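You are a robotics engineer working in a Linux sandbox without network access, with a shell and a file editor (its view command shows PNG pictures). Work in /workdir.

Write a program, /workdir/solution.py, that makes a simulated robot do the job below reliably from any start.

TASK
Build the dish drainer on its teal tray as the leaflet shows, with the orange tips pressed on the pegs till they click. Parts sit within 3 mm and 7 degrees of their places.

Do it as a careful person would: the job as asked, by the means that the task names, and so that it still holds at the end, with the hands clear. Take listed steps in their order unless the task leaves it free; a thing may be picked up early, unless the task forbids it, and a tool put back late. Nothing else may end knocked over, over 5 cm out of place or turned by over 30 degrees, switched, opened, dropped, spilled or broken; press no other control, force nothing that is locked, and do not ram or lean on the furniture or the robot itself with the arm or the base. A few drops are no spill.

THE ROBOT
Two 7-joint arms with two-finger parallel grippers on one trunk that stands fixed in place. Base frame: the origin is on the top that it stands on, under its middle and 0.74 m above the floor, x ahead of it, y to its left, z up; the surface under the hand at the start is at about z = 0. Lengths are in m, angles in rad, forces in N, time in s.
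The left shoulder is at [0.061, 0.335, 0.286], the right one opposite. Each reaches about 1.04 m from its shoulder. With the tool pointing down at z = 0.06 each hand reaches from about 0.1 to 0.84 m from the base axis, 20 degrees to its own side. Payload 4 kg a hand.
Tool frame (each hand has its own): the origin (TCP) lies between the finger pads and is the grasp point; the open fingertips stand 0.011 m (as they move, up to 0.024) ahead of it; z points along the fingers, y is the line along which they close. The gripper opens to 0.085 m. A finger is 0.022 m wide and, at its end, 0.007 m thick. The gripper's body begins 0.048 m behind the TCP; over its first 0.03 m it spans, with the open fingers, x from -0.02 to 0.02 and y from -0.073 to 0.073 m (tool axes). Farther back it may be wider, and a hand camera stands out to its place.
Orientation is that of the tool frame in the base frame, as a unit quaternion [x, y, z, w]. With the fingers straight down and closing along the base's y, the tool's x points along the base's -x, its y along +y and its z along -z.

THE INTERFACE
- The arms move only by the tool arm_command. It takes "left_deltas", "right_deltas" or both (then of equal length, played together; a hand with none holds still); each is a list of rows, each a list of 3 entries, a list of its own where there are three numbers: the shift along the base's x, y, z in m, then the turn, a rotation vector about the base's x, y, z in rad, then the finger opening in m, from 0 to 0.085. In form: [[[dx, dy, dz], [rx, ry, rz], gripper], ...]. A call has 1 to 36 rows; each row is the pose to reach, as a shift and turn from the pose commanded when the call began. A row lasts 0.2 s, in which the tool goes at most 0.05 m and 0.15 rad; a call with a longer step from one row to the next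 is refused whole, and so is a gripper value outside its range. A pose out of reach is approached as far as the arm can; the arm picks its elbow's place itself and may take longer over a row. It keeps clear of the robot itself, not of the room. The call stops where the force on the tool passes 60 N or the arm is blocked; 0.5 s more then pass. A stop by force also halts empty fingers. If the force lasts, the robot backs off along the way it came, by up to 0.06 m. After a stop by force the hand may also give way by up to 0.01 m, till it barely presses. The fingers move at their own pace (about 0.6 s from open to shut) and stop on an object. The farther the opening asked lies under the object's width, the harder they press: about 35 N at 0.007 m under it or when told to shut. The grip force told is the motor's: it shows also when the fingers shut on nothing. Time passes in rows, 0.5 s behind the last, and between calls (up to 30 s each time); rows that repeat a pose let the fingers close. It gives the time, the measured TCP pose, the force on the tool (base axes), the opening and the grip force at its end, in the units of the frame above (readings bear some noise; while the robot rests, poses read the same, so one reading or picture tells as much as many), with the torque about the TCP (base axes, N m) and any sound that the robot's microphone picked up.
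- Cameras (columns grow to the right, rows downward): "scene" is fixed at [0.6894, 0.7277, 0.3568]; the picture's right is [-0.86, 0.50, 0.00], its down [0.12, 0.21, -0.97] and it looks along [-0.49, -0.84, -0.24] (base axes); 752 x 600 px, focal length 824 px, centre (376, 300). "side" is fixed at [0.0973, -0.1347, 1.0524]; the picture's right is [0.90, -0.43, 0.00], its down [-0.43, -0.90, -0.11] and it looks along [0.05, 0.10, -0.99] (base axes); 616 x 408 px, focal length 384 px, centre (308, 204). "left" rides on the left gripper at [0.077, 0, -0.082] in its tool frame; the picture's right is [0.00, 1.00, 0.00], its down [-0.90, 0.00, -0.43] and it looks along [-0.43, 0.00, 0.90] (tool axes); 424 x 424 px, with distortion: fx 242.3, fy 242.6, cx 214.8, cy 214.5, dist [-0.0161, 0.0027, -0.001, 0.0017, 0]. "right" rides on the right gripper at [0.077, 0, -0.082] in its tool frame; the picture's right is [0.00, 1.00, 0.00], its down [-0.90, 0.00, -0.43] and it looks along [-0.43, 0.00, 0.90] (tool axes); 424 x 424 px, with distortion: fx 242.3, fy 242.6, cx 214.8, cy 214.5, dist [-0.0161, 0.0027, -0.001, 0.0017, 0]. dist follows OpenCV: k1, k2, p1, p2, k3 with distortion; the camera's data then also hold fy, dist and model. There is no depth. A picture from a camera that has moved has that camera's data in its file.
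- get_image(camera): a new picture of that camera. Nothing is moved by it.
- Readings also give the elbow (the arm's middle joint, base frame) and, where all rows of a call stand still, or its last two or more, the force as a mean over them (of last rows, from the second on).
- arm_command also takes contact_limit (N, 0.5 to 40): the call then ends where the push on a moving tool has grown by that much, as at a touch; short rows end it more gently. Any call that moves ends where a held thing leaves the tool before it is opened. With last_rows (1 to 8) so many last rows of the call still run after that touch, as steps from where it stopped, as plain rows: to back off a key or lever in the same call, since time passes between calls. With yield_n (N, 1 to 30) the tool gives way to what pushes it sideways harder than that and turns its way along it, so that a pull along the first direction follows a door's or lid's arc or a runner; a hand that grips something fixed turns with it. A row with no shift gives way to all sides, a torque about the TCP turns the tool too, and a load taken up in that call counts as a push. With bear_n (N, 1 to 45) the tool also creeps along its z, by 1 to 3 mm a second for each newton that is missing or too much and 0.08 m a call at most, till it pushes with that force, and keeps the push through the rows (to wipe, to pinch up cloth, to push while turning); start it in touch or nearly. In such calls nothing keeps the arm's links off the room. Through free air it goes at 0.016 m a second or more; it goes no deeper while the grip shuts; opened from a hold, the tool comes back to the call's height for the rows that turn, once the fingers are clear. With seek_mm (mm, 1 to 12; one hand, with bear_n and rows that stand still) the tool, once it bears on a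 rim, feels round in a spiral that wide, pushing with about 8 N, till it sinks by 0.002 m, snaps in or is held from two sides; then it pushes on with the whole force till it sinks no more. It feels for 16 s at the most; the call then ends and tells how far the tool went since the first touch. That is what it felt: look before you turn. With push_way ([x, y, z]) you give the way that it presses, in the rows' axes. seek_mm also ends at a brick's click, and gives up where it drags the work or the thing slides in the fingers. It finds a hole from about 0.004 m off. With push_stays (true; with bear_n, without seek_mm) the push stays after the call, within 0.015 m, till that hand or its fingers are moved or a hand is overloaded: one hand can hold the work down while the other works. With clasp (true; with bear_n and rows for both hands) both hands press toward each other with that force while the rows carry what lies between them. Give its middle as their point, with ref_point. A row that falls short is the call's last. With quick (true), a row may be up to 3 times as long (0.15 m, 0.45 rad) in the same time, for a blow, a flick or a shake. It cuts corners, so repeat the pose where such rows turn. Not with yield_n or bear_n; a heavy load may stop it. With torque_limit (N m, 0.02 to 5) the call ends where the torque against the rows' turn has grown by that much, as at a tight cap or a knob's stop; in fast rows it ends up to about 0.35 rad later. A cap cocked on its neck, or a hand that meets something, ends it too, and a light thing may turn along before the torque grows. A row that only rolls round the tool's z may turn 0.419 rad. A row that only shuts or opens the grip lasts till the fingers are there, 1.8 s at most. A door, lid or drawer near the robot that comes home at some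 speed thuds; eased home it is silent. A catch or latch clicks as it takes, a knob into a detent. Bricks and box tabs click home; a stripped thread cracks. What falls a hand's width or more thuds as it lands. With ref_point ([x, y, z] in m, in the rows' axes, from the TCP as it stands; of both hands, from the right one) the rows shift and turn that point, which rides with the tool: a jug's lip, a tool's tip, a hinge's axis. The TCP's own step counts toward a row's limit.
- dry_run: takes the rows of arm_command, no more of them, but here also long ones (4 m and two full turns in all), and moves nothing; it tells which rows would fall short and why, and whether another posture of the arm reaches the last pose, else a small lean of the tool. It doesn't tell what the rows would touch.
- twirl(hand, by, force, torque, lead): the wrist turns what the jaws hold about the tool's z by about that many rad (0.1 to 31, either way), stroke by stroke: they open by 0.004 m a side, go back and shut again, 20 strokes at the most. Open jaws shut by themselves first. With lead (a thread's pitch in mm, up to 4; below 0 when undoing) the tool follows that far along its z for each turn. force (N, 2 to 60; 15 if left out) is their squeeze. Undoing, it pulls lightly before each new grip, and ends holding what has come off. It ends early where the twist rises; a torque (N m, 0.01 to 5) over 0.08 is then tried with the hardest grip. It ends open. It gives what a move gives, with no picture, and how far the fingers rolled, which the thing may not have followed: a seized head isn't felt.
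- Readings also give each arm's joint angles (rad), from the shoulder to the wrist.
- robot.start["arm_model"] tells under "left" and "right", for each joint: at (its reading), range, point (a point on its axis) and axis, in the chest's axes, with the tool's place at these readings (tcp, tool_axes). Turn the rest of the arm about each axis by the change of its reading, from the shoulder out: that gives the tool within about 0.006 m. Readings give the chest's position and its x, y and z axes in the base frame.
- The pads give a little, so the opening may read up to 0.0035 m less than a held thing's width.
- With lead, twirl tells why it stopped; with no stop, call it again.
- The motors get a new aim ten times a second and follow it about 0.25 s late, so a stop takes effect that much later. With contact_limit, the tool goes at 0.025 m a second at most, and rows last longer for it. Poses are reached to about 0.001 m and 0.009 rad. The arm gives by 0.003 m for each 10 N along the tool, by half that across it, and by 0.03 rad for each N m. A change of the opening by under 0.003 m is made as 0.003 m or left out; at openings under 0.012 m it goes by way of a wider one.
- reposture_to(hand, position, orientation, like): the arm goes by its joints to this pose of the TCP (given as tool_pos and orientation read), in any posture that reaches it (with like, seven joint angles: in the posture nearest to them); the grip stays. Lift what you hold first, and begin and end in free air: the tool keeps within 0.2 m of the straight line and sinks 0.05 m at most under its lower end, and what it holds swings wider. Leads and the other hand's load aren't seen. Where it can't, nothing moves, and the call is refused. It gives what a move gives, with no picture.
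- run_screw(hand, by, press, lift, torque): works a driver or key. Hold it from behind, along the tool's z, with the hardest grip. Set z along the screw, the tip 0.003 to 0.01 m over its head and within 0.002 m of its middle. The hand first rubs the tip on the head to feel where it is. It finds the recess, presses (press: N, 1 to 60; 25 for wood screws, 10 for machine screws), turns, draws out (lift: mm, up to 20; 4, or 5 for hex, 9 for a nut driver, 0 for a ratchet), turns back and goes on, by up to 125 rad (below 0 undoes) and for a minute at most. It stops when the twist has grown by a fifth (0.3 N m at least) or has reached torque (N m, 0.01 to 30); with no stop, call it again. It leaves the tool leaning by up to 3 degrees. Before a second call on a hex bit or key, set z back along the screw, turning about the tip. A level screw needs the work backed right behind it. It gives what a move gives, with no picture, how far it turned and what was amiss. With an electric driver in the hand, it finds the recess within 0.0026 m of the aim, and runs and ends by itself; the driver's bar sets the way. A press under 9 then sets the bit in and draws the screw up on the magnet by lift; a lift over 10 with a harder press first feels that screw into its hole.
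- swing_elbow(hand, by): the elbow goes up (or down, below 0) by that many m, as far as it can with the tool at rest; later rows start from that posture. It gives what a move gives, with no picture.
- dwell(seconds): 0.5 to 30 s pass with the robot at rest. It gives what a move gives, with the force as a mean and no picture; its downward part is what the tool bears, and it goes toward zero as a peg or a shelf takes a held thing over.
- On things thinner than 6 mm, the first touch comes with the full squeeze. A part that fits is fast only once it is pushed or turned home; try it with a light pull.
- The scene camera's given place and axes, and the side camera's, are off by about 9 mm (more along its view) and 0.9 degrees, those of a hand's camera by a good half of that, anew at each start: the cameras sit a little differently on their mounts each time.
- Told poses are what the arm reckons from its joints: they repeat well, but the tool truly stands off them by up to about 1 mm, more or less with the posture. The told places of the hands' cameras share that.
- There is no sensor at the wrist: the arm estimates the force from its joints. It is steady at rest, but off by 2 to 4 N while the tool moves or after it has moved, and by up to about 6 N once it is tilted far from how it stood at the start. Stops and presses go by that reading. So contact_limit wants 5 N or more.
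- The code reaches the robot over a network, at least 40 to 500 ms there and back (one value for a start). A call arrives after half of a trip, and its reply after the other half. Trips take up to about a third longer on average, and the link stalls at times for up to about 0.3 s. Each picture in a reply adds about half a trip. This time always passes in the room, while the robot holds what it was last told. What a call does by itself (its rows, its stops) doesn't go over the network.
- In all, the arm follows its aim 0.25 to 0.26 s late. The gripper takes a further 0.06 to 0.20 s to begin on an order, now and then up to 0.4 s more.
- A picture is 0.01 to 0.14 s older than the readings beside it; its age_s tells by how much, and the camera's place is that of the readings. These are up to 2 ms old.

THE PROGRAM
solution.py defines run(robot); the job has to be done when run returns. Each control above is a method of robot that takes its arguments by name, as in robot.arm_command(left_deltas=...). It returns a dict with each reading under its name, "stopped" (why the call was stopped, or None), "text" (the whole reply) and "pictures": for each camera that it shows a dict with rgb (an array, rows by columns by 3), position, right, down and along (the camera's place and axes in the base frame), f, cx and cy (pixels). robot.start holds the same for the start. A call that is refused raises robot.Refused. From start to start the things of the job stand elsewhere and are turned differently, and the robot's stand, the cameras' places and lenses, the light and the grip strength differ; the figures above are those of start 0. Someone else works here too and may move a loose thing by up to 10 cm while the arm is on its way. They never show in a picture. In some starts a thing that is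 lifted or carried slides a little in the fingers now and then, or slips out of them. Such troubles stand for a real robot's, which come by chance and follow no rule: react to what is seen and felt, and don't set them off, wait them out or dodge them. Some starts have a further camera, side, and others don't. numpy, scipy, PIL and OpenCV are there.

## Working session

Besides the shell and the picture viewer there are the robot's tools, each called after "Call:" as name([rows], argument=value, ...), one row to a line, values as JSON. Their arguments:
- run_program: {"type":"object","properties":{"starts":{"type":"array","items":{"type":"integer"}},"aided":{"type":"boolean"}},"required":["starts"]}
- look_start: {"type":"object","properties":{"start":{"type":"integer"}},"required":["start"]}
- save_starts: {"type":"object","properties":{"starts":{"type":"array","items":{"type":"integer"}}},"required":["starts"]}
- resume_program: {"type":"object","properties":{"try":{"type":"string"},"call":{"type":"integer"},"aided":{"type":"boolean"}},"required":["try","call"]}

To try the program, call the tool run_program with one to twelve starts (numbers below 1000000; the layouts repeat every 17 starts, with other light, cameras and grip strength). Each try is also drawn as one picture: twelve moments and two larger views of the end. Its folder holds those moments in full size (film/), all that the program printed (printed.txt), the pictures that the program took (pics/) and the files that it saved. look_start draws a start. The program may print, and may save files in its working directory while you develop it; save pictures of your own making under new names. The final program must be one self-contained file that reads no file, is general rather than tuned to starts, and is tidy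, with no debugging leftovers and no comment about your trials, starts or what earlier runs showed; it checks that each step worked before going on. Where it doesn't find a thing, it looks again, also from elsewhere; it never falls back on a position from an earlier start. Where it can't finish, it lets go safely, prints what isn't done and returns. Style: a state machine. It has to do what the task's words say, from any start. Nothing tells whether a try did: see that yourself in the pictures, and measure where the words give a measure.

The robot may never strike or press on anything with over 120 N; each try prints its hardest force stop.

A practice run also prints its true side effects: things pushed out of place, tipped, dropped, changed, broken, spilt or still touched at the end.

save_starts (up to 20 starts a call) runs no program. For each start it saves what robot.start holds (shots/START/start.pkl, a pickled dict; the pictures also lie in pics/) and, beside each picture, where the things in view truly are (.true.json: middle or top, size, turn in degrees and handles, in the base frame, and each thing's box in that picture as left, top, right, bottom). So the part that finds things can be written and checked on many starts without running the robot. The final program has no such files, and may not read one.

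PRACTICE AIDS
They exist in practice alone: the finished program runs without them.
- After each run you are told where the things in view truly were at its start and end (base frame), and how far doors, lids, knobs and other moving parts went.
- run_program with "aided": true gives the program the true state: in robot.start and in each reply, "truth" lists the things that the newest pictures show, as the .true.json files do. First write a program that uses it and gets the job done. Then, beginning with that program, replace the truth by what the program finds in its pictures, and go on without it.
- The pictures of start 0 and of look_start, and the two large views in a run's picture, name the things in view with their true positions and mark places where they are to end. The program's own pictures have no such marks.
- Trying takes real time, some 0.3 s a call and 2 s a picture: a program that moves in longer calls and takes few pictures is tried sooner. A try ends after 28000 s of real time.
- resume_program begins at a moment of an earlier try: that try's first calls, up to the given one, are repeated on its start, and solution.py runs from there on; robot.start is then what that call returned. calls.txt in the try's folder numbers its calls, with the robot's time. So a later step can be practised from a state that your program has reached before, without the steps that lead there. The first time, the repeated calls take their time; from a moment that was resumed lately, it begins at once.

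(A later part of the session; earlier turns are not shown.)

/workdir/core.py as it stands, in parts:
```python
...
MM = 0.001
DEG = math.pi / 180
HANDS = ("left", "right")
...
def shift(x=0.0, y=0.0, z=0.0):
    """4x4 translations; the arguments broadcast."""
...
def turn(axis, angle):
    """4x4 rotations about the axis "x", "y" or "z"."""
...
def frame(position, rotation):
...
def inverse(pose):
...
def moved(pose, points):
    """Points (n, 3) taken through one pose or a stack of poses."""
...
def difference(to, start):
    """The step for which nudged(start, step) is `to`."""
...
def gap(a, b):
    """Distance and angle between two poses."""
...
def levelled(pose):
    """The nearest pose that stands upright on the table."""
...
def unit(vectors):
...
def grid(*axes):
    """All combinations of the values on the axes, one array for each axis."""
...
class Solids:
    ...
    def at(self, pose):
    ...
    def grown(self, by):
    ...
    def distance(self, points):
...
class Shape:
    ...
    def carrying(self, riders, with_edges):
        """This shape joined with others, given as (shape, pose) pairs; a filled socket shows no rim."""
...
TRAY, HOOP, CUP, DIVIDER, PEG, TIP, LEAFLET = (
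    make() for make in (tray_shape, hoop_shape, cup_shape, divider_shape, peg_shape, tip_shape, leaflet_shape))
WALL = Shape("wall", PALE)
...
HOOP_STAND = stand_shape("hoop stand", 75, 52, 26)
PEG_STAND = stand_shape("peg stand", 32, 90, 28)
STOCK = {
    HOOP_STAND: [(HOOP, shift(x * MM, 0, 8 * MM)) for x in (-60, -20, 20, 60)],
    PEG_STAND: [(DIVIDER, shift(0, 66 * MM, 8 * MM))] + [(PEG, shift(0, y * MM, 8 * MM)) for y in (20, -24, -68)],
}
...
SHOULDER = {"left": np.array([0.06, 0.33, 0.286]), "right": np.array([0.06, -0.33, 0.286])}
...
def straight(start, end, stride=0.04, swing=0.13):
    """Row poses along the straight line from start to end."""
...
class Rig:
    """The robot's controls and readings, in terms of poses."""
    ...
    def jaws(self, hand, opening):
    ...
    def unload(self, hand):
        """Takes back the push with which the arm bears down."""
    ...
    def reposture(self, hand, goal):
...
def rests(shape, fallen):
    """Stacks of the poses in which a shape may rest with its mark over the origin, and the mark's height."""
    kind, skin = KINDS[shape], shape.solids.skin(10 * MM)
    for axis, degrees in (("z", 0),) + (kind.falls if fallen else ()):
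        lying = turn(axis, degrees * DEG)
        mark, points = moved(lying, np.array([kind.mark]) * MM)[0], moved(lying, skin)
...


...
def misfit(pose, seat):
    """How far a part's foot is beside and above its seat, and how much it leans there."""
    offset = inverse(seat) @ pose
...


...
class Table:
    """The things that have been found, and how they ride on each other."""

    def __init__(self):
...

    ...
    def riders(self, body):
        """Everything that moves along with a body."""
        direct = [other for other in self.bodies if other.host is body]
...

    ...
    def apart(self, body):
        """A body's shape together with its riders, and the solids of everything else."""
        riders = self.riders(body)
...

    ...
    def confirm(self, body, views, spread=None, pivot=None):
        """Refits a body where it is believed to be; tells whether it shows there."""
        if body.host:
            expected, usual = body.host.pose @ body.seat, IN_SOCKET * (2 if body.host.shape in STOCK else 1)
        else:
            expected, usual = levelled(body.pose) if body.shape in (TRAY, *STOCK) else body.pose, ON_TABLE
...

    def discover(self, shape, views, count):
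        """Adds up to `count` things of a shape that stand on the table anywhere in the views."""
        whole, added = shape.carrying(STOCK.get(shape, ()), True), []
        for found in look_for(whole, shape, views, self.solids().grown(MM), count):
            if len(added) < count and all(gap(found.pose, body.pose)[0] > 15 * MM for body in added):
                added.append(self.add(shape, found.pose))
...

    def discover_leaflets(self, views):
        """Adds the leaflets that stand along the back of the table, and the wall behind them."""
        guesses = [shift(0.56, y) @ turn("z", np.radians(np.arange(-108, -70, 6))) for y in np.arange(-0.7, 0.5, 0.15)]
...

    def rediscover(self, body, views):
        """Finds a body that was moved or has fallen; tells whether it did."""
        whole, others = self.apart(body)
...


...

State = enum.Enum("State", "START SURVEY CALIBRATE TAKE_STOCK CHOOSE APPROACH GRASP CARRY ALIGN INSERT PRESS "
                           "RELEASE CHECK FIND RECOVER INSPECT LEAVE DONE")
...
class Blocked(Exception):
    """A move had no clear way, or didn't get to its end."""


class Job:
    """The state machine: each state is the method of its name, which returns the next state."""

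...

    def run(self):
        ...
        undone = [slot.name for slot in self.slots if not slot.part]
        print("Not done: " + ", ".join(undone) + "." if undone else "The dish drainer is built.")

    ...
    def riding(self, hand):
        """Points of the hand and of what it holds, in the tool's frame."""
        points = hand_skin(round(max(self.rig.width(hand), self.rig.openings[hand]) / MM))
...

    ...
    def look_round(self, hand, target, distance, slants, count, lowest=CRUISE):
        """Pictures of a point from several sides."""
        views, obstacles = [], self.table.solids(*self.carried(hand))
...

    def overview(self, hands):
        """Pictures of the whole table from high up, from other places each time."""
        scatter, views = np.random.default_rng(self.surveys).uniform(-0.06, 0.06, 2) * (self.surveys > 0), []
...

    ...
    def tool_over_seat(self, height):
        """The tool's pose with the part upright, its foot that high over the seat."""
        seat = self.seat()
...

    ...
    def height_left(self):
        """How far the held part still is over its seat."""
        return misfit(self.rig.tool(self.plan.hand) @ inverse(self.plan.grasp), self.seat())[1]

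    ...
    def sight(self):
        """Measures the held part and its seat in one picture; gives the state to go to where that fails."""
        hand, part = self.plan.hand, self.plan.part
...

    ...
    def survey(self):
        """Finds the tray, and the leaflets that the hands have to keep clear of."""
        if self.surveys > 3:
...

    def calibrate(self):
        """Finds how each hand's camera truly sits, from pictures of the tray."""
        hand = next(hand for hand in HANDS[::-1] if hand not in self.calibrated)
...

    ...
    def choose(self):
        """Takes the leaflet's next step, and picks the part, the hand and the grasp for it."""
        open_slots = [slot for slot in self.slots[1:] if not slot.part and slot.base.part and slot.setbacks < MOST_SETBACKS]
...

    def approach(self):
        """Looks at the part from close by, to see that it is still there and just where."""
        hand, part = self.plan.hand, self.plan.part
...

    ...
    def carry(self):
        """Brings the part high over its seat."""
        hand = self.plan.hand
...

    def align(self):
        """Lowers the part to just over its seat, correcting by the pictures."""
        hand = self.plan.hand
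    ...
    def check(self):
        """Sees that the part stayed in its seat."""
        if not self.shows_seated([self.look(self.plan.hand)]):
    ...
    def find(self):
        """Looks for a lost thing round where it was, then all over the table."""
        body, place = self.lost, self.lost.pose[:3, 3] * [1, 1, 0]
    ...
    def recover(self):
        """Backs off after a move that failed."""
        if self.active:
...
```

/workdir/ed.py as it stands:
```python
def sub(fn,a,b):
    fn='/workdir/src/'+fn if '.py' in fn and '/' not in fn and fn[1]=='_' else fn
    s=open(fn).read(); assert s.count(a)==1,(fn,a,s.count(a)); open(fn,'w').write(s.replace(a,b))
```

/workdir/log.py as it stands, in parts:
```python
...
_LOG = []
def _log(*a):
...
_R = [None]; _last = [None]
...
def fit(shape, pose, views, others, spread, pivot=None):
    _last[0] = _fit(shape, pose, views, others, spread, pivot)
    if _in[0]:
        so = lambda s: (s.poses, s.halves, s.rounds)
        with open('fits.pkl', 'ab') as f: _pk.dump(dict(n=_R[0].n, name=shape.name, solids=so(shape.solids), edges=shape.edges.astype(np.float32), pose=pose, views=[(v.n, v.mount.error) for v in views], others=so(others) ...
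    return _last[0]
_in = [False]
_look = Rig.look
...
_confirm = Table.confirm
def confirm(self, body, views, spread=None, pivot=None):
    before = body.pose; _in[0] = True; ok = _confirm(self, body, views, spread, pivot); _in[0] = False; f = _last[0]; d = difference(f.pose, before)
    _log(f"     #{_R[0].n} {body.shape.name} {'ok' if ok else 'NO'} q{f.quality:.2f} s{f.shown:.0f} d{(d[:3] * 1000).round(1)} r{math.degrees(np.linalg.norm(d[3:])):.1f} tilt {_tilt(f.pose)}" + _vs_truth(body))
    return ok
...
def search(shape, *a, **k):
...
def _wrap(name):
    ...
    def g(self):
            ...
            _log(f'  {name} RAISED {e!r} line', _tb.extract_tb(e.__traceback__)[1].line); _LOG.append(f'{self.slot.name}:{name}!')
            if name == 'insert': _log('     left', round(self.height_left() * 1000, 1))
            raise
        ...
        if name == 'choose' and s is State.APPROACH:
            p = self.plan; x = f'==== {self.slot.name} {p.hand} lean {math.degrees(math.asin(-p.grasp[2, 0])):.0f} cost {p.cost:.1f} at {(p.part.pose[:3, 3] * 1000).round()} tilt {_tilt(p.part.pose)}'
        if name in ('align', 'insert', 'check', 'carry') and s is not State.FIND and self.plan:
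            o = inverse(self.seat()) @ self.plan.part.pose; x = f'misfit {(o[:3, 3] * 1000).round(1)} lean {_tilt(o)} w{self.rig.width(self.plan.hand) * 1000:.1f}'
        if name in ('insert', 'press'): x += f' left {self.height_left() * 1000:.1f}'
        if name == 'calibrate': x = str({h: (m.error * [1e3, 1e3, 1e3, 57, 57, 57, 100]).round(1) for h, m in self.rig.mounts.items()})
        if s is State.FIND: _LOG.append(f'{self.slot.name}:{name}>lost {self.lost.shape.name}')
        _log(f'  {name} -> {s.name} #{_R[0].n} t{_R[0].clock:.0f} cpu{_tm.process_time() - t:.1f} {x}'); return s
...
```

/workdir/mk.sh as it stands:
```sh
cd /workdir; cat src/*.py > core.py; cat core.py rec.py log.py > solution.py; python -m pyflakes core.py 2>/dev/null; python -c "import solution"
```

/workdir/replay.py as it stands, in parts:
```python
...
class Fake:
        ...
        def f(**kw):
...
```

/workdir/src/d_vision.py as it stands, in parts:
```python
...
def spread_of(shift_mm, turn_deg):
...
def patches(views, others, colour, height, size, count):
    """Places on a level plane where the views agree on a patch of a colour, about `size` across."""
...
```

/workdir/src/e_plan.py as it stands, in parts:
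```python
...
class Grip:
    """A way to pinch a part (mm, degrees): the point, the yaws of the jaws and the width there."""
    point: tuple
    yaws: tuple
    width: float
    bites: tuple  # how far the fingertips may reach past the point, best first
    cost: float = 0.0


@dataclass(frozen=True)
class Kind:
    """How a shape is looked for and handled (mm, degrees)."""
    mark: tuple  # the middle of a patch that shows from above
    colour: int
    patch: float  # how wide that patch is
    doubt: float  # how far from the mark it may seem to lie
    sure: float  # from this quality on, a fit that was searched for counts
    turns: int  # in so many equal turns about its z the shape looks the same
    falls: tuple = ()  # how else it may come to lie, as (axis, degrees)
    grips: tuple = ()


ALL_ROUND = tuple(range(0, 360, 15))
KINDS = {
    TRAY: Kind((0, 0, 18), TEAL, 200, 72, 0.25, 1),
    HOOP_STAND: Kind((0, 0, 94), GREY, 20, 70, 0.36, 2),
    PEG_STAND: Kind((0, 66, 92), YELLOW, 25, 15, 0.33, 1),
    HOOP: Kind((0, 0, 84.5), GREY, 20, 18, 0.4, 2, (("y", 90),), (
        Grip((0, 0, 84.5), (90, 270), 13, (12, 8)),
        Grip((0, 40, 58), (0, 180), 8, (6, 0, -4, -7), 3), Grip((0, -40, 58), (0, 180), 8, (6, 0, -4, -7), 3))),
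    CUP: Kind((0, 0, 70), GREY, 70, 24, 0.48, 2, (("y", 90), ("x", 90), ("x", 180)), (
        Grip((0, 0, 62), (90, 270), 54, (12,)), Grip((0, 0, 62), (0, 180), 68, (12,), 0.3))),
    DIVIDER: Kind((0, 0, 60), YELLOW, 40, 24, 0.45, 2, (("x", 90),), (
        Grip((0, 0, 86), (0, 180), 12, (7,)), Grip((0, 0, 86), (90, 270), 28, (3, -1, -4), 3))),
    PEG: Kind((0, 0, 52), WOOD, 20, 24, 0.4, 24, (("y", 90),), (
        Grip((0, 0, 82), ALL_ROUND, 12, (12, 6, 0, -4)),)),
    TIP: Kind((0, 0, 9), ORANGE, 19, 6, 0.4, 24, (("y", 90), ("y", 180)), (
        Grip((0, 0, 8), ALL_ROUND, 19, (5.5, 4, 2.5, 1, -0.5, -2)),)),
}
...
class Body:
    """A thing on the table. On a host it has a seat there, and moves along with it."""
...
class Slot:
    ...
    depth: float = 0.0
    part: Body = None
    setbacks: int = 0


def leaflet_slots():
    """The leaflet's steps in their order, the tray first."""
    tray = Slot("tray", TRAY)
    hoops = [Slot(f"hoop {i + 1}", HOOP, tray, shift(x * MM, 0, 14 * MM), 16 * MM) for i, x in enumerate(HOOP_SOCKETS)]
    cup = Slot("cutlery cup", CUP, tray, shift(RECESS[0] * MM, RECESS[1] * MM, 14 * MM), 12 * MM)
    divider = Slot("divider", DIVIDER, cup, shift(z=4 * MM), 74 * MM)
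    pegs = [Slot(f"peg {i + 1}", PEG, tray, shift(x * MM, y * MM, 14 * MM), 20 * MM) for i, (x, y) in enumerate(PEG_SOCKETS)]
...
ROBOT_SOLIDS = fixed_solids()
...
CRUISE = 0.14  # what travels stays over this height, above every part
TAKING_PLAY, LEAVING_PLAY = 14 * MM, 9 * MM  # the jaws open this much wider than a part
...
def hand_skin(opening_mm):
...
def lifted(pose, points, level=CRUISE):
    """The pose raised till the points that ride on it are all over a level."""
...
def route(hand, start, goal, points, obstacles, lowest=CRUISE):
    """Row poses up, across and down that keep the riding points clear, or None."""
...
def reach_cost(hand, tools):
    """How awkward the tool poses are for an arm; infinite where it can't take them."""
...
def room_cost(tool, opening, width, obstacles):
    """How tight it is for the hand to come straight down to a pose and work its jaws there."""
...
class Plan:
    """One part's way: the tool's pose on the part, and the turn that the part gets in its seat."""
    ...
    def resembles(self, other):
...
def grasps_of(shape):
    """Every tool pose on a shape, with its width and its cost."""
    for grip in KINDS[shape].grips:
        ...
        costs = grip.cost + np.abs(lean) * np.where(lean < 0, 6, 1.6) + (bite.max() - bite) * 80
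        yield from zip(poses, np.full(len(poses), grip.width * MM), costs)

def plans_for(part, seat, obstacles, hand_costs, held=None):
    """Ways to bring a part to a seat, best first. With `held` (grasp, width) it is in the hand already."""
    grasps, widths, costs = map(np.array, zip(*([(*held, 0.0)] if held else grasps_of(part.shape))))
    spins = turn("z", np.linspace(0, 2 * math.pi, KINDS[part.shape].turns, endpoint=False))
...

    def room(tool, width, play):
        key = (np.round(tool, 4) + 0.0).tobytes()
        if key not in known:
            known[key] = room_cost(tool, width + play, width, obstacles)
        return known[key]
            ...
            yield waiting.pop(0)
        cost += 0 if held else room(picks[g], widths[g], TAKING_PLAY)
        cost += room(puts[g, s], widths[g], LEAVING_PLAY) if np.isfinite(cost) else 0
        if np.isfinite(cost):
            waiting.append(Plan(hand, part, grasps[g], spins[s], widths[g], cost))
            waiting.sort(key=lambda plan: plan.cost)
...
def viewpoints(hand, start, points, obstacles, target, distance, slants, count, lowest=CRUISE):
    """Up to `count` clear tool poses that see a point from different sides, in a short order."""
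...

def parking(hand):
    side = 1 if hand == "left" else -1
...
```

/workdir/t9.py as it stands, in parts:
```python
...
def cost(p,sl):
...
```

```bash
cd /workdir; python - <<'E'
from ed import sub
sub('e_plan.py','''    """A way to pinch a part (mm, degrees): the point, the yaws of the jaws and the width there."""
    point: tuple
    yaws: tuple
    width: float
    bites: tuple  # how far the fingertips may reach past the point, best first
    cost: float = 0.0
''','''    """A way to pinch a part (mm, degrees): the point, the yaws of the jaws and the width there."""
    point: tuple
    yaws: tuple
    width: float
    lines: str  # the part's axes that lie flat on the pads: one for a rod, two for a face
    bites: tuple  # how far the fingertips may reach past the point, best first
    cost: float = 0.0

    def pinch(self, grasp):
        """The frame on the part with its x along the pads' line of touch and its y across the pads."""
        line = np.eye(3)["xyz".index(self.lines[0])]
        across = unit(grasp[:3, 1] * [axis not in self.lines for axis in "xyz"])
        return frame(np.multiply(self.point, MM), np.c_[line, across, np.cross(line, across)])

    def settled(self, grasp):
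        """The nearest tool pose on the part in which the pads lie flat on it."""
        pinch = self.pinch(grasp)
        local = inverse(pinch) @ grasp
        local = frame([0, 0, 0], Rotation.align_vectors([[0, 1, 0]], [local[:3, 1]])[0].as_matrix()) @ local
        return pinch @ shift(y=-local[1, 3]) @ local

    def play(self):
        """How much the part may slide and turn between the pads, in the frame of the pinch."""
        return spread_of((1.5, 0.4, 1.5), (2.5 if len(self.lines) == 1 else 0.1, 2.5, 0.1))
''')
sub('e_plan.py','''        Grip((0, 0, 84.5), (90, 270), 13, (12, 8)),
        Grip((0, 40, 58), (0, 180), 8, (6, 0, -4, -7), 3), Grip((0, -40, 58), (0, 180), 8, (6, 0, -4, -7), 3))),''','''        Grip((0, 0, 84.5), (90, 270), 13, "y", (12, 8)),
        *(Grip((0, side * 40, 58), (0, 180), 8, "z", (6, 0, -4, -7), 3) for side in (-1, 1)))),''')
sub('e_plan.py','Grip((0, 0, 62), (90, 270), 54, (12,)), Grip((0, 0, 62), (0, 180), 68, (12,), 0.3)','Grip((0, 0, 62), (90, 270), 54, "yz", (12,)), Grip((0, 0, 62), (0, 180), 68, "xz", (12,), 0.3)')
sub('e_plan.py','Grip((0, 0, 86), (0, 180), 12, (7,)), Grip((0, 0, 86), (90, 270), 28, (3, -1, -4), 3)','Grip((0, 0, 86), (0, 180), 12, "xz", (7,)), Grip((0, 0, 86), (90, 270), 28, "yz", (3, -1, -4), 3)')
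sub('e_plan.py','ALL_ROUND, 12, (12, 6, 0, -4))','ALL_ROUND, 12, "z", (12, 6, 0, -4))')
sub('e_plan.py','ALL_ROUND, 19, (5.5,','ALL_ROUND, 19, "z", (5.5,')
sub('e_plan.py','''    part: Body
    grasp: np.ndarray
    spin: np.ndarray
    width: float
    cost: float
''','''    part: Body
    grip: Grip
    grasp: np.ndarray
    spin: np.ndarray
    cost: float

    @property
    def width(self):
        return self.grip.width * MM
''')
sub('e_plan.py','''    """Every tool pose on a shape, with its width and its cost."""''','''    """Every tool pose on a shape, with its grip and its cost."""''')
sub('e_plan.py','yield from zip(poses, np.full(len(poses), grip.width * MM), costs)','yield from zip(poses, itertools.repeat(grip), costs)')
sub('e_plan.py','With `held` (grasp, width)','With `held` (grasp, grip)')
sub('e_plan.py','grasps, widths, costs = map','grasps, grips, costs = map')
sub('e_plan.py','''    def room(tool, width, play):
        key = (np.round(tool, 4) + 0.0).tobytes()
        if key not in known:
            known[key] = room_cost(tool, width + play, width, obstacles)''','''    def room(tool, grip, play):
        key = (np.round(tool, 4) + 0.0).tobytes()
        if key not in known:
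            known[key] = room_cost(tool, grip.width * MM + play, grip.width * MM, obstacles)''')
sub('e_plan.py','room(picks[g], widths[g], TAKING_PLAY)','room(picks[g], grips[g], TAKING_PLAY)')
sub('e_plan.py','room(puts[g, s], widths[g], LEAVING_PLAY)','room(puts[g, s], grips[g], LEAVING_PLAY)')
sub('e_plan.py','Plan(hand, part, grasps[g], spins[s], widths[g], cost)','Plan(hand, part, grips[g], grasps[g], spins[s], cost)')
sub('e_plan.py','''def parking(hand):''','''def free_spot(hand, tool, points, obstacles):
    """The tool's pose, turned as it is, in which its load stands on the clearest part of the table."""
    load = moved(tool, points)
    foot = load[np.argmin(load[:, 2])]
    spots = np.c_[(*grid(np.arange(0.15, 0.48, 0.02), np.arange(-0.32, 0.33, 0.02), [0.0]),)]
    tools = shift(*(spots - foot).T) @ tool
    room = np.minimum(obstacles.distance(spots + [0, 0, 0.02]), 0.1)
    return tools[np.argmin(reach_cost(hand, tools) + np.linalg.norm(spots - foot, axis=1) - 40 * room)]


def parking(hand):''')
E
cat > src/g_table.py <<'E'


# ---------------------------------------------------------------- what is on the table

SEEN = {TRAY: 0.56, HOOP_STAND: 0.38, PEG_STAND: 0.38, HOOP: 0.38, CUP: 0.38, DIVIDER: 0.38, PEG: 0.32, TIP: 0.35}
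ON_TABLE = spread_of((3, 3, 1), (0.25, 0.25, 2.5))
IN_SOCKET = spread_of((0.7, 0.7, 1.2), (1.5, 2, 1.5))


def rests(shape, fallen):
    """Stacks of the poses in which a shape may rest with its mark over the origin, and the mark's height."""
    kind, skin = KINDS[shape], shape.solids.skin(10 * MM)
    for axis, degrees in (("z", 0),) + (kind.falls if fallen else ()):
        lying = turn(axis, degrees * DEG)
        mark, points = moved(lying, np.array([kind.mark]) * MM)[0], moved(lying, skin)
        floor, reach = points[:, 2].min(), np.linalg.norm(points[:, :2] - mark[:2], axis=1).max()
        span = 2 * math.pi / (1 if degrees % 180 else kind.turns)
        yaws = np.linspace(0, span, math.ceil(span / min(0.018 / reach, 0.53)), endpoint=False)
        yield turn("z", yaws) @ shift(*-mark[:2], -floor) @ lying, mark[2] - floor


def look_for(whole, shape, views, others, count, fallen=False, near=None):
    """Fits, best first, for `count` things of a shape: wherever its colour shows, or all round a place."""
    kind, guesses = KINDS[shape], []
    radius = kind.doubt * MM if near is None else 0.03
    for poses, height in rests(shape, fallen):
        if near is None:
            spots = patches(views, others, kind.colour, height, kind.patch * MM, 4 * count)
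        else:
            spots = np.c_[(*grid(*[np.arange(-2, 3) * 2 * radius] * 2),)] + near[:2]
        guesses += [shift(*spot[:2]) @ poses for spot in spots]
    fits = search(whole, guesses, radius, views, others, spread_of((6, 6, 2), (0.7, 0.7, 5)), 3 + 2 * count)
    return sorted(fits, key=lambda found: -found.quality - 0.05 * found.pose[2, 2])


def misfit(pose, seat):
    """How far a part's foot is beside and above its seat, and how much it leans there."""
    offset = inverse(seat) @ pose
    return math.hypot(*offset[:2, 3]), offset[2, 3], math.acos(min(offset[2, 2], 1))


class Table:
    """The things that have been found, and how they ride on each other."""

    def __init__(self):
        self.bodies = []

    def add(self, shape, pose, host=None, seat=None):
        body = Body(shape, pose, host, seat)
        self.bodies.append(body)
        for part, place in STOCK.get(shape, ()):
            self.add(part, pose @ place, body, place)
        return body

    def having(self, shape):
        return [body for body in self.bodies if body.shape is shape]

    def riders(self, body):
        """Everything that moves along with a body."""
        direct = [other for other in self.bodies if other.host is body]
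        return direct + [rider for other in direct for rider in self.riders(other)]

    def solids(self, *without):
        return sum((body.shape.solids.at(body.pose) for body in self.bodies if body not in without), ROBOT_SOLIDS)

    def apart(self, body):
        """A body's shape together with its riders, and the solids of everything else."""
        riders = self.riders(body)
        whole = body.shape.carrying([(r.shape, inverse(body.pose) @ r.pose) for r in riders], body.shape in STOCK)
        return whole, self.solids(body, *riders).grown(MM)

    def move(self, body, pose):
        for rider in self.riders(body):
            rider.pose = pose @ inverse(body.pose) @ rider.pose
        body.pose = pose

    def confirm(self, body, views, spreads=None, pivot=None):
        """Refits a body where it is believed to be; tells whether it shows there.

        Of several spreads, a later one counts only where its fit is clearly better.
        """
        if body.host:
            expected, usual = body.host.pose @ body.seat, IN_SOCKET * (2 if body.host.shape in STOCK else 1)
        else:
            expected, usual = levelled(body.pose) if body.shape in (TRAY, *STOCK) else body.pose, ON_TABLE
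        whole, others = self.apart(body)
        fits = [fit(whole, expected, views, others, spread, pivot) for spread in spreads or [usual]]
        found = fits[np.argmax([found.quality - 0.06 * rank for rank, found in enumerate(fits)])]
        shows = found.quality > SEEN[body.shape]
        if shows:
            self.move(body, found.pose)
        return shows

    def discover(self, shape, views, count, fallen=False):
        """Adds up to `count` things of a shape that are on the table anywhere in the views."""
        whole, added = shape.carrying(STOCK.get(shape, ()), True), []
        for found in look_for(whole, shape, views, self.solids().grown(MM), count, fallen):
            new = all(gap(found.pose, body.pose)[0] > (0.015 if shape is TIP else 0.1) for body in added)
            if new and len(added) < count and found.quality > KINDS[shape].sure:
                added.append(self.add(shape, found.pose))
        return added

    def discover_leaflets(self, views):
        """Adds the leaflets that stand along the back of the table, and the wall behind them."""
        guesses = [shift(0.56, y) @ turn("z", np.radians(np.arange(-108, -70, 6))) for y in np.arange(-0.7, 0.5, 0.15)]
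        for found in search(LEAFLET, guesses, 0.1, views, self.solids(), spread_of((8, 8, 3), (0.7, 0.7, 4)), 12):
            if found.quality > 0.3 and all(gap(found.pose, body.pose)[0] > 0.4 for body in self.having(LEAFLET)):
                self.add(LEAFLET, levelled(found.pose))
        if self.having(LEAFLET) and not self.having(WALL):
            self.add(WALL, shift(max(body.pose[0, 3] for body in self.having(LEAFLET)) + 0.13))

    def rediscover(self, body, views):
        """Finds a body that was moved or has fallen; tells whether it did."""
        whole, others = self.apart(body)
        mark = moved(body.pose, np.array([KINDS[body.shape].mark]) * MM)[0]
        for near in (None, mark):
            for found in look_for(whole, body.shape, views, others, 1, True, near)[:1]:
                if found.quality > max(KINDS[body.shape].sure, SEEN[body.shape] - 0.05):
                    body.host = None
                    self.move(body, found.pose)
                    return True
        return False
E
cat > src/h_job.py <<'E'


# ---------------------------------------------------------------- the job

State = enum.Enum("State", "START SURVEY CALIBRATE TAKE_STOCK CHOOSE APPROACH GRASP CARRY ALIGN INSERT PRESS "
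                           "RELEASE CHECK FIND RECOVER SET_DOWN INSPECT LEAVE DONE")
OVER_LEAFLETS = 0.3
SURVEY_SPOTS = ((0.2, 0.36), (0.46, 0.3), (0.27, 0.06))
WANTED = {HOOP_STAND: 1, PEG_STAND: 1, CUP: 1, TIP: 3, HOOP: 4, DIVIDER: 1, PEG: 3}
FEELING = [np.eye(4)] + [shift(1.5 * MM * math.cos(a), 1.5 * MM * math.sin(a)) for a in np.radians([0, 180, 60, 240, 120, 300])]
MOST_SETBACKS = 7
TIME_ALLOWED = 1200
DOWN = [0, 0, -1]


class Blocked(Exception):
    """A move had no clear way, or didn't get to its end."""


class Job:
    """The state machine: each state is the method of its name, which returns the next state."""

    def __init__(self, robot):
        self.rig, self.table, self.slots = Rig(robot), Table(), leaflet_slots()
        self.slot, self.plan, self.failed_plans = self.slots[0], None, []
        self.hold = None  # while a part is in the hand, the tool's pose on it
        self.active, self.calibrated, self.views = None, [], []
        self.surveys, self.inspections = 0, 0
        self.lost, self.after_finding, self.tray_just_found = None, None, False

    def run(self):
        state = State.START
        while state is not State.DONE:
            if self.rig.clock > TIME_ALLOWED or self.slot.setbacks > MOST_SETBACKS + 3:
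                state = State.LEAVE
            try:
                state = getattr(self, state.name.lower())()
            except (Blocked, self.rig.robot.Refused):
                self.slot.setbacks += 1
                state = State.DONE if state is State.LEAVE else State.RECOVER
        undone = [slot.name for slot in self.slots if not slot.part]
        print("Not done: " + ", ".join(undone) + "." if undone else "The dish drainer is built.")

    # ---- moving and looking

    @property
    def tray(self):
        return self.slots[0].part

    @property
    def holding(self):
        return self.hold is not None

    def carried(self, hand):
        return [self.plan.part] if self.holding and hand == self.plan.hand else []

    def riding(self, hand):
        """Points of the hand and of what it holds, in the tool's frame."""
        points = hand_skin(round(max(self.rig.width(hand), self.rig.openings[hand]) / MM))
        for part in self.carried(hand):
            points = np.r_[points, moved(inverse(self.plan.grasp), part.shape.solids.skin(10 * MM))]
        return points

    def travel(self, hand, goal, lowest=CRUISE):
        if self.active not in (None, hand):
            self.park()
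        self.active = hand
        rows = route(hand, self.rig.tool(hand), goal, self.riding(hand), self.table.solids(*self.carried(hand)), lowest)
        if rows is None or not self.rig.play(hand, rows + [goal]):
            raise Blocked

    def park(self):
        hand = self.active
        self.travel(hand, parking(hand), CRUISE if self.calibrated else OVER_LEAFLETS)
        self.rig.reposture(hand, parking(hand))
        self.active = None

    def rise(self, hand, level=CRUISE):
        self.rig.line(hand, lifted(self.rig.tool(hand), self.riding(hand), level), 0.02)

    def look(self, hand):
        for part in self.carried(hand):
            part.pose = self.rig.tool(hand) @ inverse(self.plan.grasp)
        return self.rig.look(hand)

    def look_round(self, hand, target, distance, slants, count, lowest=CRUISE):
        """Pictures of a point from several sides."""
        views, obstacles = [], self.table.solids(*self.carried(hand))
        for tool in viewpoints(hand, self.rig.tool(hand), self.riding(hand), obstacles, target, distance, slants, count, lowest):
            self.travel(hand, tool, lowest - 0.01)
            views.append(self.look(hand))
            for part in self.carried(hand):
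                views[-1].hand += part.shape.solids.at(part.pose)
        return views

    def overview(self, hands):
        """Pictures of the whole table from high up, from other places each time."""
        scatter, views = np.random.default_rng(self.surveys).uniform(-0.06, 0.06, 2) * (self.surveys > 0), []
        self.surveys += 1
        lowest = CRUISE if self.calibrated else OVER_LEAFLETS + 0.01
        for hand in sorted(hands, key=lambda hand: hand != self.active):
            for x, y in SURVEY_SPOTS + scatter:
                views += self.look_round(hand, (x, y if hand == "left" else -y, 0), 0.48, (0, 10, 20), 1, lowest)
        return views

    def nearest_hand(self, place):
        return min(HANDS, key=lambda hand: np.linalg.norm(SHOULDER[hand] - place) - 0.2 * (hand == self.active))

    # ---- the part in work

    def seat(self):
        """The pose that the part is to have."""
        return self.slot.base.part.pose @ self.slot.seat @ self.plan.spin

    def tool_over_seat(self, height):
        """The tool's pose with the part upright, its foot that high over the seat."""
        seat, tray = self.seat(), self.tray.pose
        return frame(seat[:3, 3] + height * seat[:3, 2], (tray @ levelled(inverse(tray) @ seat))[:3, :3]) @ self.plan.grasp

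    def height_left(self):
        """How far the held part still is over its seat."""
        return misfit(self.rig.tool(self.plan.hand) @ inverse(self.plan.grasp), self.seat())[1]

    def still_holding(self):
        if self.holding and abs(self.rig.width(self.plan.hand) - self.plan.width) > 4.5 * MM:
            self.plan.part.pose, self.hold = self.rig.tool(self.plan.hand) @ inverse(self.plan.grasp), None
        return self.holding

    def open_jaws(self, play):
        self.rig.jaws(self.plan.hand, min(self.plan.width + play, 0.085))
        self.hold = None

    def put_aside(self):
        """Lowers the held part till it touches a free place of the table, and lets go."""
        hand, part = self.plan.hand, self.plan.part
        goal = free_spot(hand, self.rig.tool(hand), self.riding(hand), self.table.solids(part))
        self.travel(hand, lifted(goal, self.riding(hand)))
        self.rig.line(hand, shift(z=-3 * MM) @ goal, 0.005, contact_limit=7)
        part.pose = self.rig.tool(hand) @ inverse(self.plan.grasp)
        self.open_jaws(TAKING_PLAY)
        self.rise(hand)

    def sits_right(self, part, views):
        """Whether the pictures show a part in its seat, as closely as the task asks."""
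        self.table.confirm(self.tray, views)
        if not self.table.confirm(part, views):
            return False
        beside, above, lean = misfit(part.pose, part.host.pose @ part.seat)
        return beside < 3 * MM and above < 3 * MM and lean < 7 * DEG

    def lose(self, body, then):
        self.slot.setbacks += 1
        self.lost, self.after_finding = body, then
        return State.FIND

    def sight(self):
        """Measures the held part and its seat in one picture; gives the state to go to where that fails."""
        hand, part, base, grip = self.plan.hand, self.plan.part, self.slot.base.part, self.plan.grip
        if not self.still_holding():
            return self.lose(part, State.CHOOSE)
        view, tool = self.look(hand), self.rig.tool(hand)
        shown = [self.table.confirm(body, [view]) for body in dict.fromkeys([self.tray, base])]
        if not any(shown) and not self.tray_just_found:
            return self.lose(self.tray, State.CARRY)
        part.pose = tool @ inverse(self.hold)
        spreads = [grip.play() * wider for wider in (1, 4)]
        if not self.table.confirm(part, [view], spreads, part.pose @ grip.pinch(self.hold)):
            raise Blocked
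        self.plan.grasp = inverse(part.pose) @ tool
        slid, turned = gap(self.plan.grasp, self.hold)
        if slid > 3 * MM or turned > 3 * DEG:
            self.hold = grip.settled(self.plan.grasp)
            return self.replan()
        return None

    def replan(self):
        """Sees whether a part that slid in the fingers can still be set in, and turned which way."""
        old = self.plan
        plans = plans_for(old.part, self.slot.base.part.pose @ self.slot.seat, self.table.solids(old.part),
                          {old.hand: 0}, (old.grasp, old.grip))
        self.plan = next(plans, old)
        if self.plan is old:
            self.slot.setbacks += 1
            return State.SET_DOWN
        return State.CARRY if gap(self.plan.spin, old.spin)[1] > 0.01 else None

    # ---- the states

    def start(self):
        for hand in HANDS:
            self.rise(hand, OVER_LEAFLETS + 0.05)
        for hand in HANDS:
            self.rig.reposture(hand, parking(hand))
        self.active = None
        return State.SURVEY

    def survey(self):
        """Finds the tray, and the leaflets that the hands have to keep clear of."""
        if self.surveys > 3:
            return State.LEAVE
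        self.table, self.calibrated = Table(), []
        self.views = self.overview(HANDS)
        self.slots[0].part = next(iter(self.table.discover(TRAY, self.views, 1)), None)
        self.table.discover_leaflets(self.views)
        return State.CALIBRATE if self.tray and (self.table.having(LEAFLET) or self.surveys > 1) else State.SURVEY

    def calibrate(self):
        """Finds how each hand's camera truly sits, from pictures of the tray."""
        hand = next(hand for hand in HANDS[::-1] if hand not in self.calibrated)
        views = self.look_round(hand, self.tray.pose[:3, 3], 0.3, (10, 28), 5)
        found = views and calibrate(TRAY, self.tray.pose, views)
        if not found or found.quality < 0.62:
            self.rig.mounts[hand].error = np.zeros(7)
            return State.SURVEY
        self.table.move(self.tray, found.pose)
        self.views += views
        self.calibrated.append(hand)
        return State.TAKE_STOCK if len(self.calibrated) == len(HANDS) else State.CALIBRATE

    def take_stock(self):
        """Finds the parts that are missing, in the pictures at hand or else in new ones."""
        views, fresh = self.views or self.overview(HANDS), not self.views
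        self.views = []
        for shape, count in WANTED.items():
            missing = count - len(self.table.having(shape))
            if missing > 0:
                self.table.discover(shape, views, missing, fallen=fresh)
        return State.CHOOSE

    def choose(self):
        """Takes the leaflet's next step, and picks the part, the hand and the grasp for it."""
        open_slots = [slot for slot in self.slots[1:] if not slot.part and slot.base.part and slot.setbacks < MOST_SETBACKS]
        if not open_slots:
            return State.INSPECT
        self.slot, placed = open_slots[0], [slot.part for slot in self.slots]
        parts = [part for part in self.table.having(self.slot.shape) if part not in placed]
        if not parts or not all(self.table.having(stand) or self.surveys > 2 for stand in STOCK):
            self.slot.setbacks += 2
            return State.TAKE_STOCK
        seat, begun = self.slot.base.part.pose @ self.slot.seat, self.plan and self.plan.part
        plans = heapq.merge(*(plans_for(part, seat, self.table.solids(part),
                                        {hand: 0.4 * (hand != self.active) + 20 * (part is not begun) for hand in HANDS})
                              for part in parts), key=lambda plan: plan.cost)
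        plan = next((plan for plan in plans if not any(plan.resembles(other) for other in self.failed_plans)), None)
        if plan is None:
            self.failed_plans = []
            return self.lose(parts[self.slot.setbacks % len(parts)], State.CHOOSE)
        self.plan = plan
        return State.APPROACH

    def approach(self):
        """Looks at the part from close by, to see that it is still there and just where."""
        hand, part = self.plan.hand, self.plan.part
        self.rig.openings[hand] = min(self.plan.width + TAKING_PLAY, 0.085)
        self.travel(hand, lifted(part.pose @ self.plan.grasp @ shift(z=-0.06), self.riding(hand)))
        views = [self.look(hand)]
        if part.host:
            self.table.confirm(part.host, views)
        return State.GRASP if self.table.confirm(part, views) else self.lose(part, State.CHOOSE)

    def grasp(self):
        """Goes down to the part, sees it between the fingers, and takes it."""
        hand, part = self.plan.hand, self.plan.part
        goal = part.pose @ self.plan.grasp
        self.rig.line(hand, lifted(goal, self.riding(hand)))
        arrived = self.rig.line(hand, goal, 0.01, contact_limit=12)
        if not self.table.confirm(part, [self.look(hand)]):
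            return self.lose(part, State.CHOOSE)
        if not arrived:
            raise Blocked
        self.rig.jaws(hand, max(self.plan.width - 10 * MM, 0))
        self.hold = self.plan.grip.settled(inverse(part.pose) @ self.rig.tool(hand))
        if not self.still_holding():
            self.failed_plans.append(self.plan)
            self.open_jaws(TAKING_PLAY)
            return self.lose(part, State.CHOOSE)
        part.host, self.plan.grasp = None, self.hold
        self.rig.line(hand, shift(z=0.03) @ self.rig.tool(hand), 0.01)
        return State.CARRY

    def carry(self):
        """Brings the part high over its seat."""
        hand = self.plan.hand
        if not self.still_holding():
            return self.lose(self.plan.part, State.CHOOSE)
        if self.slot.setbacks >= MOST_SETBACKS:
            return State.SET_DOWN
        self.travel(hand, lifted(self.tool_over_seat(self.slot.depth + 0.03), self.riding(hand)))
        return self.sight() or State.ALIGN

    def align(self):
        """Lowers the part to just over its seat, correcting by the pictures."""
        hand = self.plan.hand
        for clear in np.array([18, 4, 4, 4]) * MM:
            if not self.rig.line(hand, self.tool_over_seat(self.slot.depth + clear), 0.01, contact_limit=10):
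                raise Blocked
            trouble = self.sight()
            if trouble:
                return trouble
            if clear < 5 * MM and misfit(self.plan.part.pose, self.seat())[0] < 0.7 * MM:
                break
        return State.INSERT

    def insert(self):
        """Lowers the part into its seat; where it meets the rim instead, it feels for the opening."""
        hand, depth = self.plan.hand, self.slot.depth
        firmly_held = len(self.plan.grip.lines) > 1
        self.rig.heard.clear()
        for offset in FEELING[:1] if firmly_held else FEELING:
            mouth, inside, home = (offset @ self.tool_over_seat(height) for height in (depth + 3 * MM, depth - 6 * MM, -2 * MM))
            rows = straight(self.rig.tool(hand), mouth, 2 * MM) + straight(mouth, inside, 2 * MM) + straight(inside, home, 4 * MM)
            self.rig.play(hand, rows, contact_limit=7)
            if firmly_held and self.still_holding() and self.height_left() > 3.5 * MM:
                self.rig.play(hand, [self.rig.tool(hand)] * 5, bear_n=10, seek_mm=4, push_way=DOWN)
            if not self.still_holding():
                return self.lose(self.plan.part, State.CHOOSE)
            if self.height_left() < depth - 4 * MM:
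                return State.PRESS
        self.tray_just_found = False
        return self.lose(self.tray, State.CARRY)

    def press(self):
        """Presses the part home, a tip till it clicks."""
        hand, part = self.plan.hand, self.plan.part
        for force in (25, 35) if part.shape is TIP else (12, 25):
            if not self.is_home():
                self.rig.play(hand, [self.rig.tool(hand)] * 5, bear_n=force, push_way=DOWN)
                self.rig.unload(hand)
        if not self.still_holding():
            return self.lose(part, State.CHOOSE)
        part.host, part.seat, part.pose = self.slot.base.part, self.slot.seat @ self.plan.spin, self.seat()
        if self.is_home() and self.sits_right(part, [self.rig.look(hand)]):
            return State.RELEASE
        part.host = None
        raise Blocked

    def is_home(self):
        if self.plan.part.shape is TIP:
            return "snap" in "".join(self.rig.heard)
        return self.height_left() < 3 * MM

    def release(self):
        hand = self.plan.hand
        self.rig.unload(hand)
        self.open_jaws(LEAVING_PLAY)
        self.rig.line(hand, lifted(shift(z=0.04) @ self.rig.tool(hand), self.riding(hand)), 0.015)
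        return State.CHECK

    def check(self):
        """Sees that the part stayed in its seat."""
        hand, part = self.plan.hand, self.plan.part
        if not self.sits_right(part, [self.look(hand)]) and not self.sits_right(part, self.close_views(part)):
            return self.lose(part, State.CHOOSE)
        self.slot.part, self.failed_plans, self.tray_just_found = part, [], False
        return State.CHOOSE

    def close_views(self, body):
        place = body.pose[:3, 3] * [1, 1, 0]
        hand = self.plan.hand if self.holding else self.nearest_hand(place)
        self.rise(self.active or hand)
        if not self.holding:
            self.rig.openings[hand] = 0.085
        return self.look_round(hand, place, 0.42 if self.holding else 0.33, (10, 25), 3)

    def find(self):
        """Looks for a lost thing round where it was, then all over the table."""
        body = self.lost
        for wide in (False, True):
            views = self.overview([self.plan.hand] if self.holding else HANDS) if wide else self.close_views(body)
            host = body.host
            if host and (self.table.confirm(host, views) or self.table.rediscover(host, views)) and self.table.confirm(body, views):
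                return self.after_finding
            if self.table.rediscover(body, views):
                self.tray_just_found |= body is self.tray
                return self.after_finding
        if body is self.tray:
            return State.LEAVE
        self.table.bodies.remove(body)
        return State.CHOOSE

    def recover(self):
        """Backs off after a move that failed."""
        had_part, has_part = self.holding, self.still_holding()
        if self.active:
            self.rise(self.active)
        if len(self.calibrated) < len(HANDS):
            return State.START
        if had_part:
            return State.CARRY if has_part else self.lose(self.plan.part, State.CHOOSE)
        if self.plan:
            self.failed_plans.append(self.plan)
        return State.CHOOSE

    def set_down(self):
        """Lets go of a part that can't be set in as it is held."""
        self.put_aside()
        return self.lose(self.plan.part, State.CHOOSE)

    def inspect(self):
        """Looks at the whole drainer from two sides; what has left its seat is done again."""
        self.inspections += 1
        middle = self.tray.pose[:3, 3] + [0, 0, 0.05]
        views = self.look_round(self.nearest_hand(middle), middle, 0.33, (15, 30), 2)
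        for slot in self.slots[1:]:
            part = slot.part
            if part and not self.sits_right(part, views) and not self.sits_right(part, self.close_views(part)):
                self.slot, slot.part = slot, None
                if self.inspections < 3:
                    return self.lose(part, State.CHOOSE)
        return State.LEAVE

    def leave(self):
        if self.still_holding():
            self.put_aside()
        if self.active:
            self.park()
        return State.DONE


def run(robot):
    Job(robot).run()
E
python - <<'E'
from ed import sub
sub('log.py','''def confirm(self, body, views, spread=None, pivot=None):
    before = body.pose; _in[0] = True; ok = _confirm(self, body, views, spread, pivot); _in[0] = False; f = _last[0]; d = difference(f.pose, before)
    _log(f"     #{_R[0].n} {body.shape.name} {'ok' if ok else 'NO'} q{f.quality:.2f} s''','''def confirm(self, body, views, spread=None, pivot=None):
    before = body.pose; _in[0] = True; _all.clear(); ok = _confirm(self, body, views, spread, pivot); _in[0] = False; f = next((x for x in _all if x.pose is body.pose), _last[0]); d = difference(f.pose, before)
    _log(f"     #{_R[0].n} {body.shape.name} {'ok' if ok else 'NO'} q{f.quality:.2f}{'(' + '/'.join(f'{x.quality:.2f}' for x in _all) + ')' if len(_all) > 1 else ''} s''')
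sub('log.py','''    if _in[0]:
''','''    _all.append(_last[0])
    if _in[0]:
''')
sub('log.py','_in = [False]','_in = [False]; _all = []')
sub('log.py','''            if name == 'insert': _log''','''            if name in ('insert', 'press'): _log''')
sub('log.py',"if name in ('insert', 'press'): x +=","if name in ('insert', 'press') and self.holding: x +=")
sub('log.py',"if s is State.FIND: _LOG","if s is State.SET_DOWN: _LOG.append(f'{self.slot.name}:{name}>set down')\n        if s is State.FIND: _LOG")
E
sh mk.sh; python replay.py 012_start3 62; cat runs/rp/log.txt | cut -c1-170
```

```text
hoop 1:align!
  start -> SURVEY #5 t20 cpu0.0 
     search tray q0.46 s731 [317.  -6.  -6.] t0 | q0.46 s732 [317.  -6.  -6.] t0 | q0.27 s751 [317.   4.  -5.] t0 | q0.11 s880 [384. -54.  -0.] t0 | q0.10 s824 [256. -62.
     search leaflet q0.75 s17 [ 623. -731.   -0.] t0 | q0.74 s17 [ 622. -733.   -1.] t0 | q0.70 s17 [ 625. -729.    0.] t0 | q0.64 s128 [567. -12.   5.] t1 | q0.64 s127 [
  survey -> CALIBRATE #19 t46 cpu5.7 
  calibrate -> CALIBRATE #29 t73 cpu1.2 {'left': array([0., 0., 0., 0., 0., 0., 0.]), 'right': array([ 4. , -4. , -7.4,  0.3, -0.3, -0.6, -0.8])}
  calibrate -> TAKE_STOCK #44 t112 cpu1.2 {'left': array([ 3.4, -4.4, -2.2,  0.2,  0.1,  0. , -0.5]), 'right': array([ 4. , -4. , -7.4,  0.3, -0.3, -0.6, -0.8])}
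     search hoop stand q0.71 s1302 [360. 282.   0.] t0 | q0.71 s1302 [360. 282.   0.] t0 | q0.71 s1303 [360. 282.   0.] t0 | q0.71 s1302 [360. 282.   0.] t0 | q0.19 s1273
     search peg stand q0.41 s737 [ 247. -333.   -2.] t0 | q0.41 s738 [ 247. -333.   -2.] t0 | q0.24 s771 [ 251. -321.    0.] t0 | q0.23 s533 [ 163. -365.   -1.] t0 | q0.2
     search cup q0.64 s527 [166.  -3.   0.] t1 | q0.64 s525 [166.  -3.   0.] t1 | q0.40 s537 [169.  -3.   1.] t1 | q0.39 s499 [156.  -1.   0.] t1 | q0.21 s494 [172.  -3. 
     search tip q0.61 s196 [430.  75.   0.] t0 | q0.50 s181 [156. -91.   0.] t0 | q0.41 s168 [ 435. -208.   -2.] t0 | q0.27 s45 [ 473. -578.   -1.] t0 | q0.24 s45 [ 473. 
  take_stock -> CHOOSE #44 t112 cpu19.0 
  choose -> APPROACH #44 t112 cpu0.1 ==== hoop 1 left lean 0 cost 20.4 at [390. 230.   8.] tilt 0.4
     #47 hoop stand ok q0.71 s569 d[-0.5 -1.   0.3] r0.2 tilt 0.3 err [-0.5  1.5  0.5] ttilt 0
     #47 hoop ok q0.83 s93 d[ 0.2 -0.2  0.2] r0.2 tilt 0.2 err [-0.2  1.4  1. ] ttilt 0
  approach -> GRASP #47 t140 cpu0.5 
     #50 hoop ok q0.82 s105 d[ 0.4 -0.3 -0.3] r0.2 tilt 0.5 err [-0.1  1.1  0.7] ttilt 0
  grasp -> CARRY #52 t149 cpu0.1 
     #54 tray ok q0.88 s350 d[ 0.  -0.7 -0.1] r0.1 tilt 0.0 err [ 0.   0.6 -0.9] ttilt 0
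     #54 hoop ok q0.71(0.71/0.71) s121 d[-1.   0.6  0. ] r0.3 tilt 0.4 err [-0.8  0.9  0.5] ttilt 0
  carry -> ALIGN #54 t152 cpu0.4 misfit [  0.6   0.5 126. ] lean 0.4 w12.7
     #56 tray ok q0.86 s331 d[-0.8 -0.2  0.1] r0.1 tilt 0.1 err [-0.7  0.4 -0.8] ttilt 0
     #56 hoop ok q0.69(0.69/0.69) s121 d[-0.8  0.6  0.1] r0.3 tilt 0.2 err [-0.4  1.   0.4] ttilt 0
     #58 tray ok q0.85 s311 d[ 0.2 -0.1 -0.1] r0.0 tilt 0.1 err [-0.6  0.3 -0.9] ttilt 0
     #58 hoop ok q0.70(0.70/0.71) s121 d[-1.   0.2  0. ] r0.4 tilt 0.8 err [-0.8  1.1  0.6] ttilt 1
     #59 play {'contact_limit': 10} off [-1.   0.7 -6.1] F[-1.6, 1.4, 2.3] w12.7 stopped in row 6 (left hand): the force on the tool changed by as much as w 
  align RAISED Blocked() line raise Blocked
  recover -> CARRY #60 t165 cpu0.0 
     #62 tray ok q0.88 s350 d[0.4 0.2 0.2] r0.1 tilt 0.1 err [-0.1  0.5 -0.7] ttilt 0
     #62 hoop ok q0.70(0.70/0.71) s122 d[-1.3 -0.8  0.2] r1.2 tilt 0.6 err [-0.4  1.3  0.8] ttilt 0
  carry -> ALIGN #62 t167 cpu0.4 misfit [  1.4   0.7 124.1] lean 0.5 w12.7
```

```bash
cd /workdir; python - <<'E'
from ed import sub
sub('h_job.py','WANTED = {HOOP_STAND: 1, PEG_STAND: 1, CUP: 1, TIP: 3, HOOP: 4, DIVIDER: 1, PEG: 3}','WANTED = {HOOP_STAND: 1, PEG_STAND: 1, CUP: 1, TIP: 3}')
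sub('h_job.py','''        """Finds the parts that are missing, in the pictures at hand or else in new ones."""
        views, fresh = self.views or self.overview(HANDS), not self.views
        self.views = []
        for shape, count in WANTED.items():
            missing = count - len(self.table.having(shape))
            if missing > 0:
                self.table.discover(shape, views, missing, fallen=fresh)
        return State.CHOOSE
''','''        """Finds the parts, in the pictures at hand or else in new ones."""
        views, self.views, complete = self.views or self.overview(HANDS), [], True
        for shape, count in WANTED.items():
            unknown = count - len(self.table.having(shape))
            if unknown > 0:
                complete &= len(self.table.discover(shape, views, unknown)) == unknown
        return State.CHOOSE if complete or self.surveys > 2 else State.TAKE_STOCK
''')
sub('h_job.py','''        if not parts or not all(self.table.having(stand) or self.surveys > 2 for stand in STOCK):
            self.slot.setbacks += 2
            return State.TAKE_STOCK
''','''        if not parts:
            self.slot.setbacks += 2
            missing = [body for body in self.missing if body.shape is self.slot.shape]
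            return self.lose(missing[0], State.CHOOSE) if missing else State.TAKE_STOCK
''')
sub('h_job.py','''        self.lost, self.after_finding, self.tray_just_found = None, None, False
''','''        self.lost, self.after_finding, self.tray_just_found, self.missing = None, None, False, []
''')
sub('h_job.py','''        body = self.lost
        for wide''','''        body = self.lost
        if body in self.missing:
            self.missing.remove(body)
            self.table.bodies.append(body)
        for wide''')
sub('h_job.py','''        self.table.bodies.remove(body)
''','''        self.table.bodies.remove(body)
        self.missing.append(body)
''')
sub('g_table.py','def discover(self, shape, views, count, fallen=False):','def discover(self, shape, views, count):')
sub('g_table.py','self.solids().grown(MM), count, fallen):','self.solids().grown(MM), count):')
sub('g_table.py','things of a shape that are on the table','things of a shape that stand on the table')
sub('g_table.py','''> (0.015 if shape is TIP else 0.1) for body in added)''','''> 15 * MM for body in added)''')
sub('log.py','cost {p.cost:.1f}','cost {p.cost % 20:.1f}')
E
sh mk.sh; python replay.py 012_start3 46; tail -3 runs/rp/log.txt | cut -c1-170
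```

```text
     search tip q0.61 s196 [430.  75.   0.] t0 | q0.50 s181 [156. -91.   0.] t0 | q0.41 s168 [ 435. -208.   -2.] t0 | q0.27 s45 [ 473. -578.   -1.] t0 | q0.24 s45 [ 473. 
  take_stock -> CHOOSE #44 t112 cpu18.1 
  choose -> APPROACH #44 t112 cpu0.1 ==== hoop 1 left lean 0 cost 0.4 at [390. 230.   8.] tilt 0.4
```

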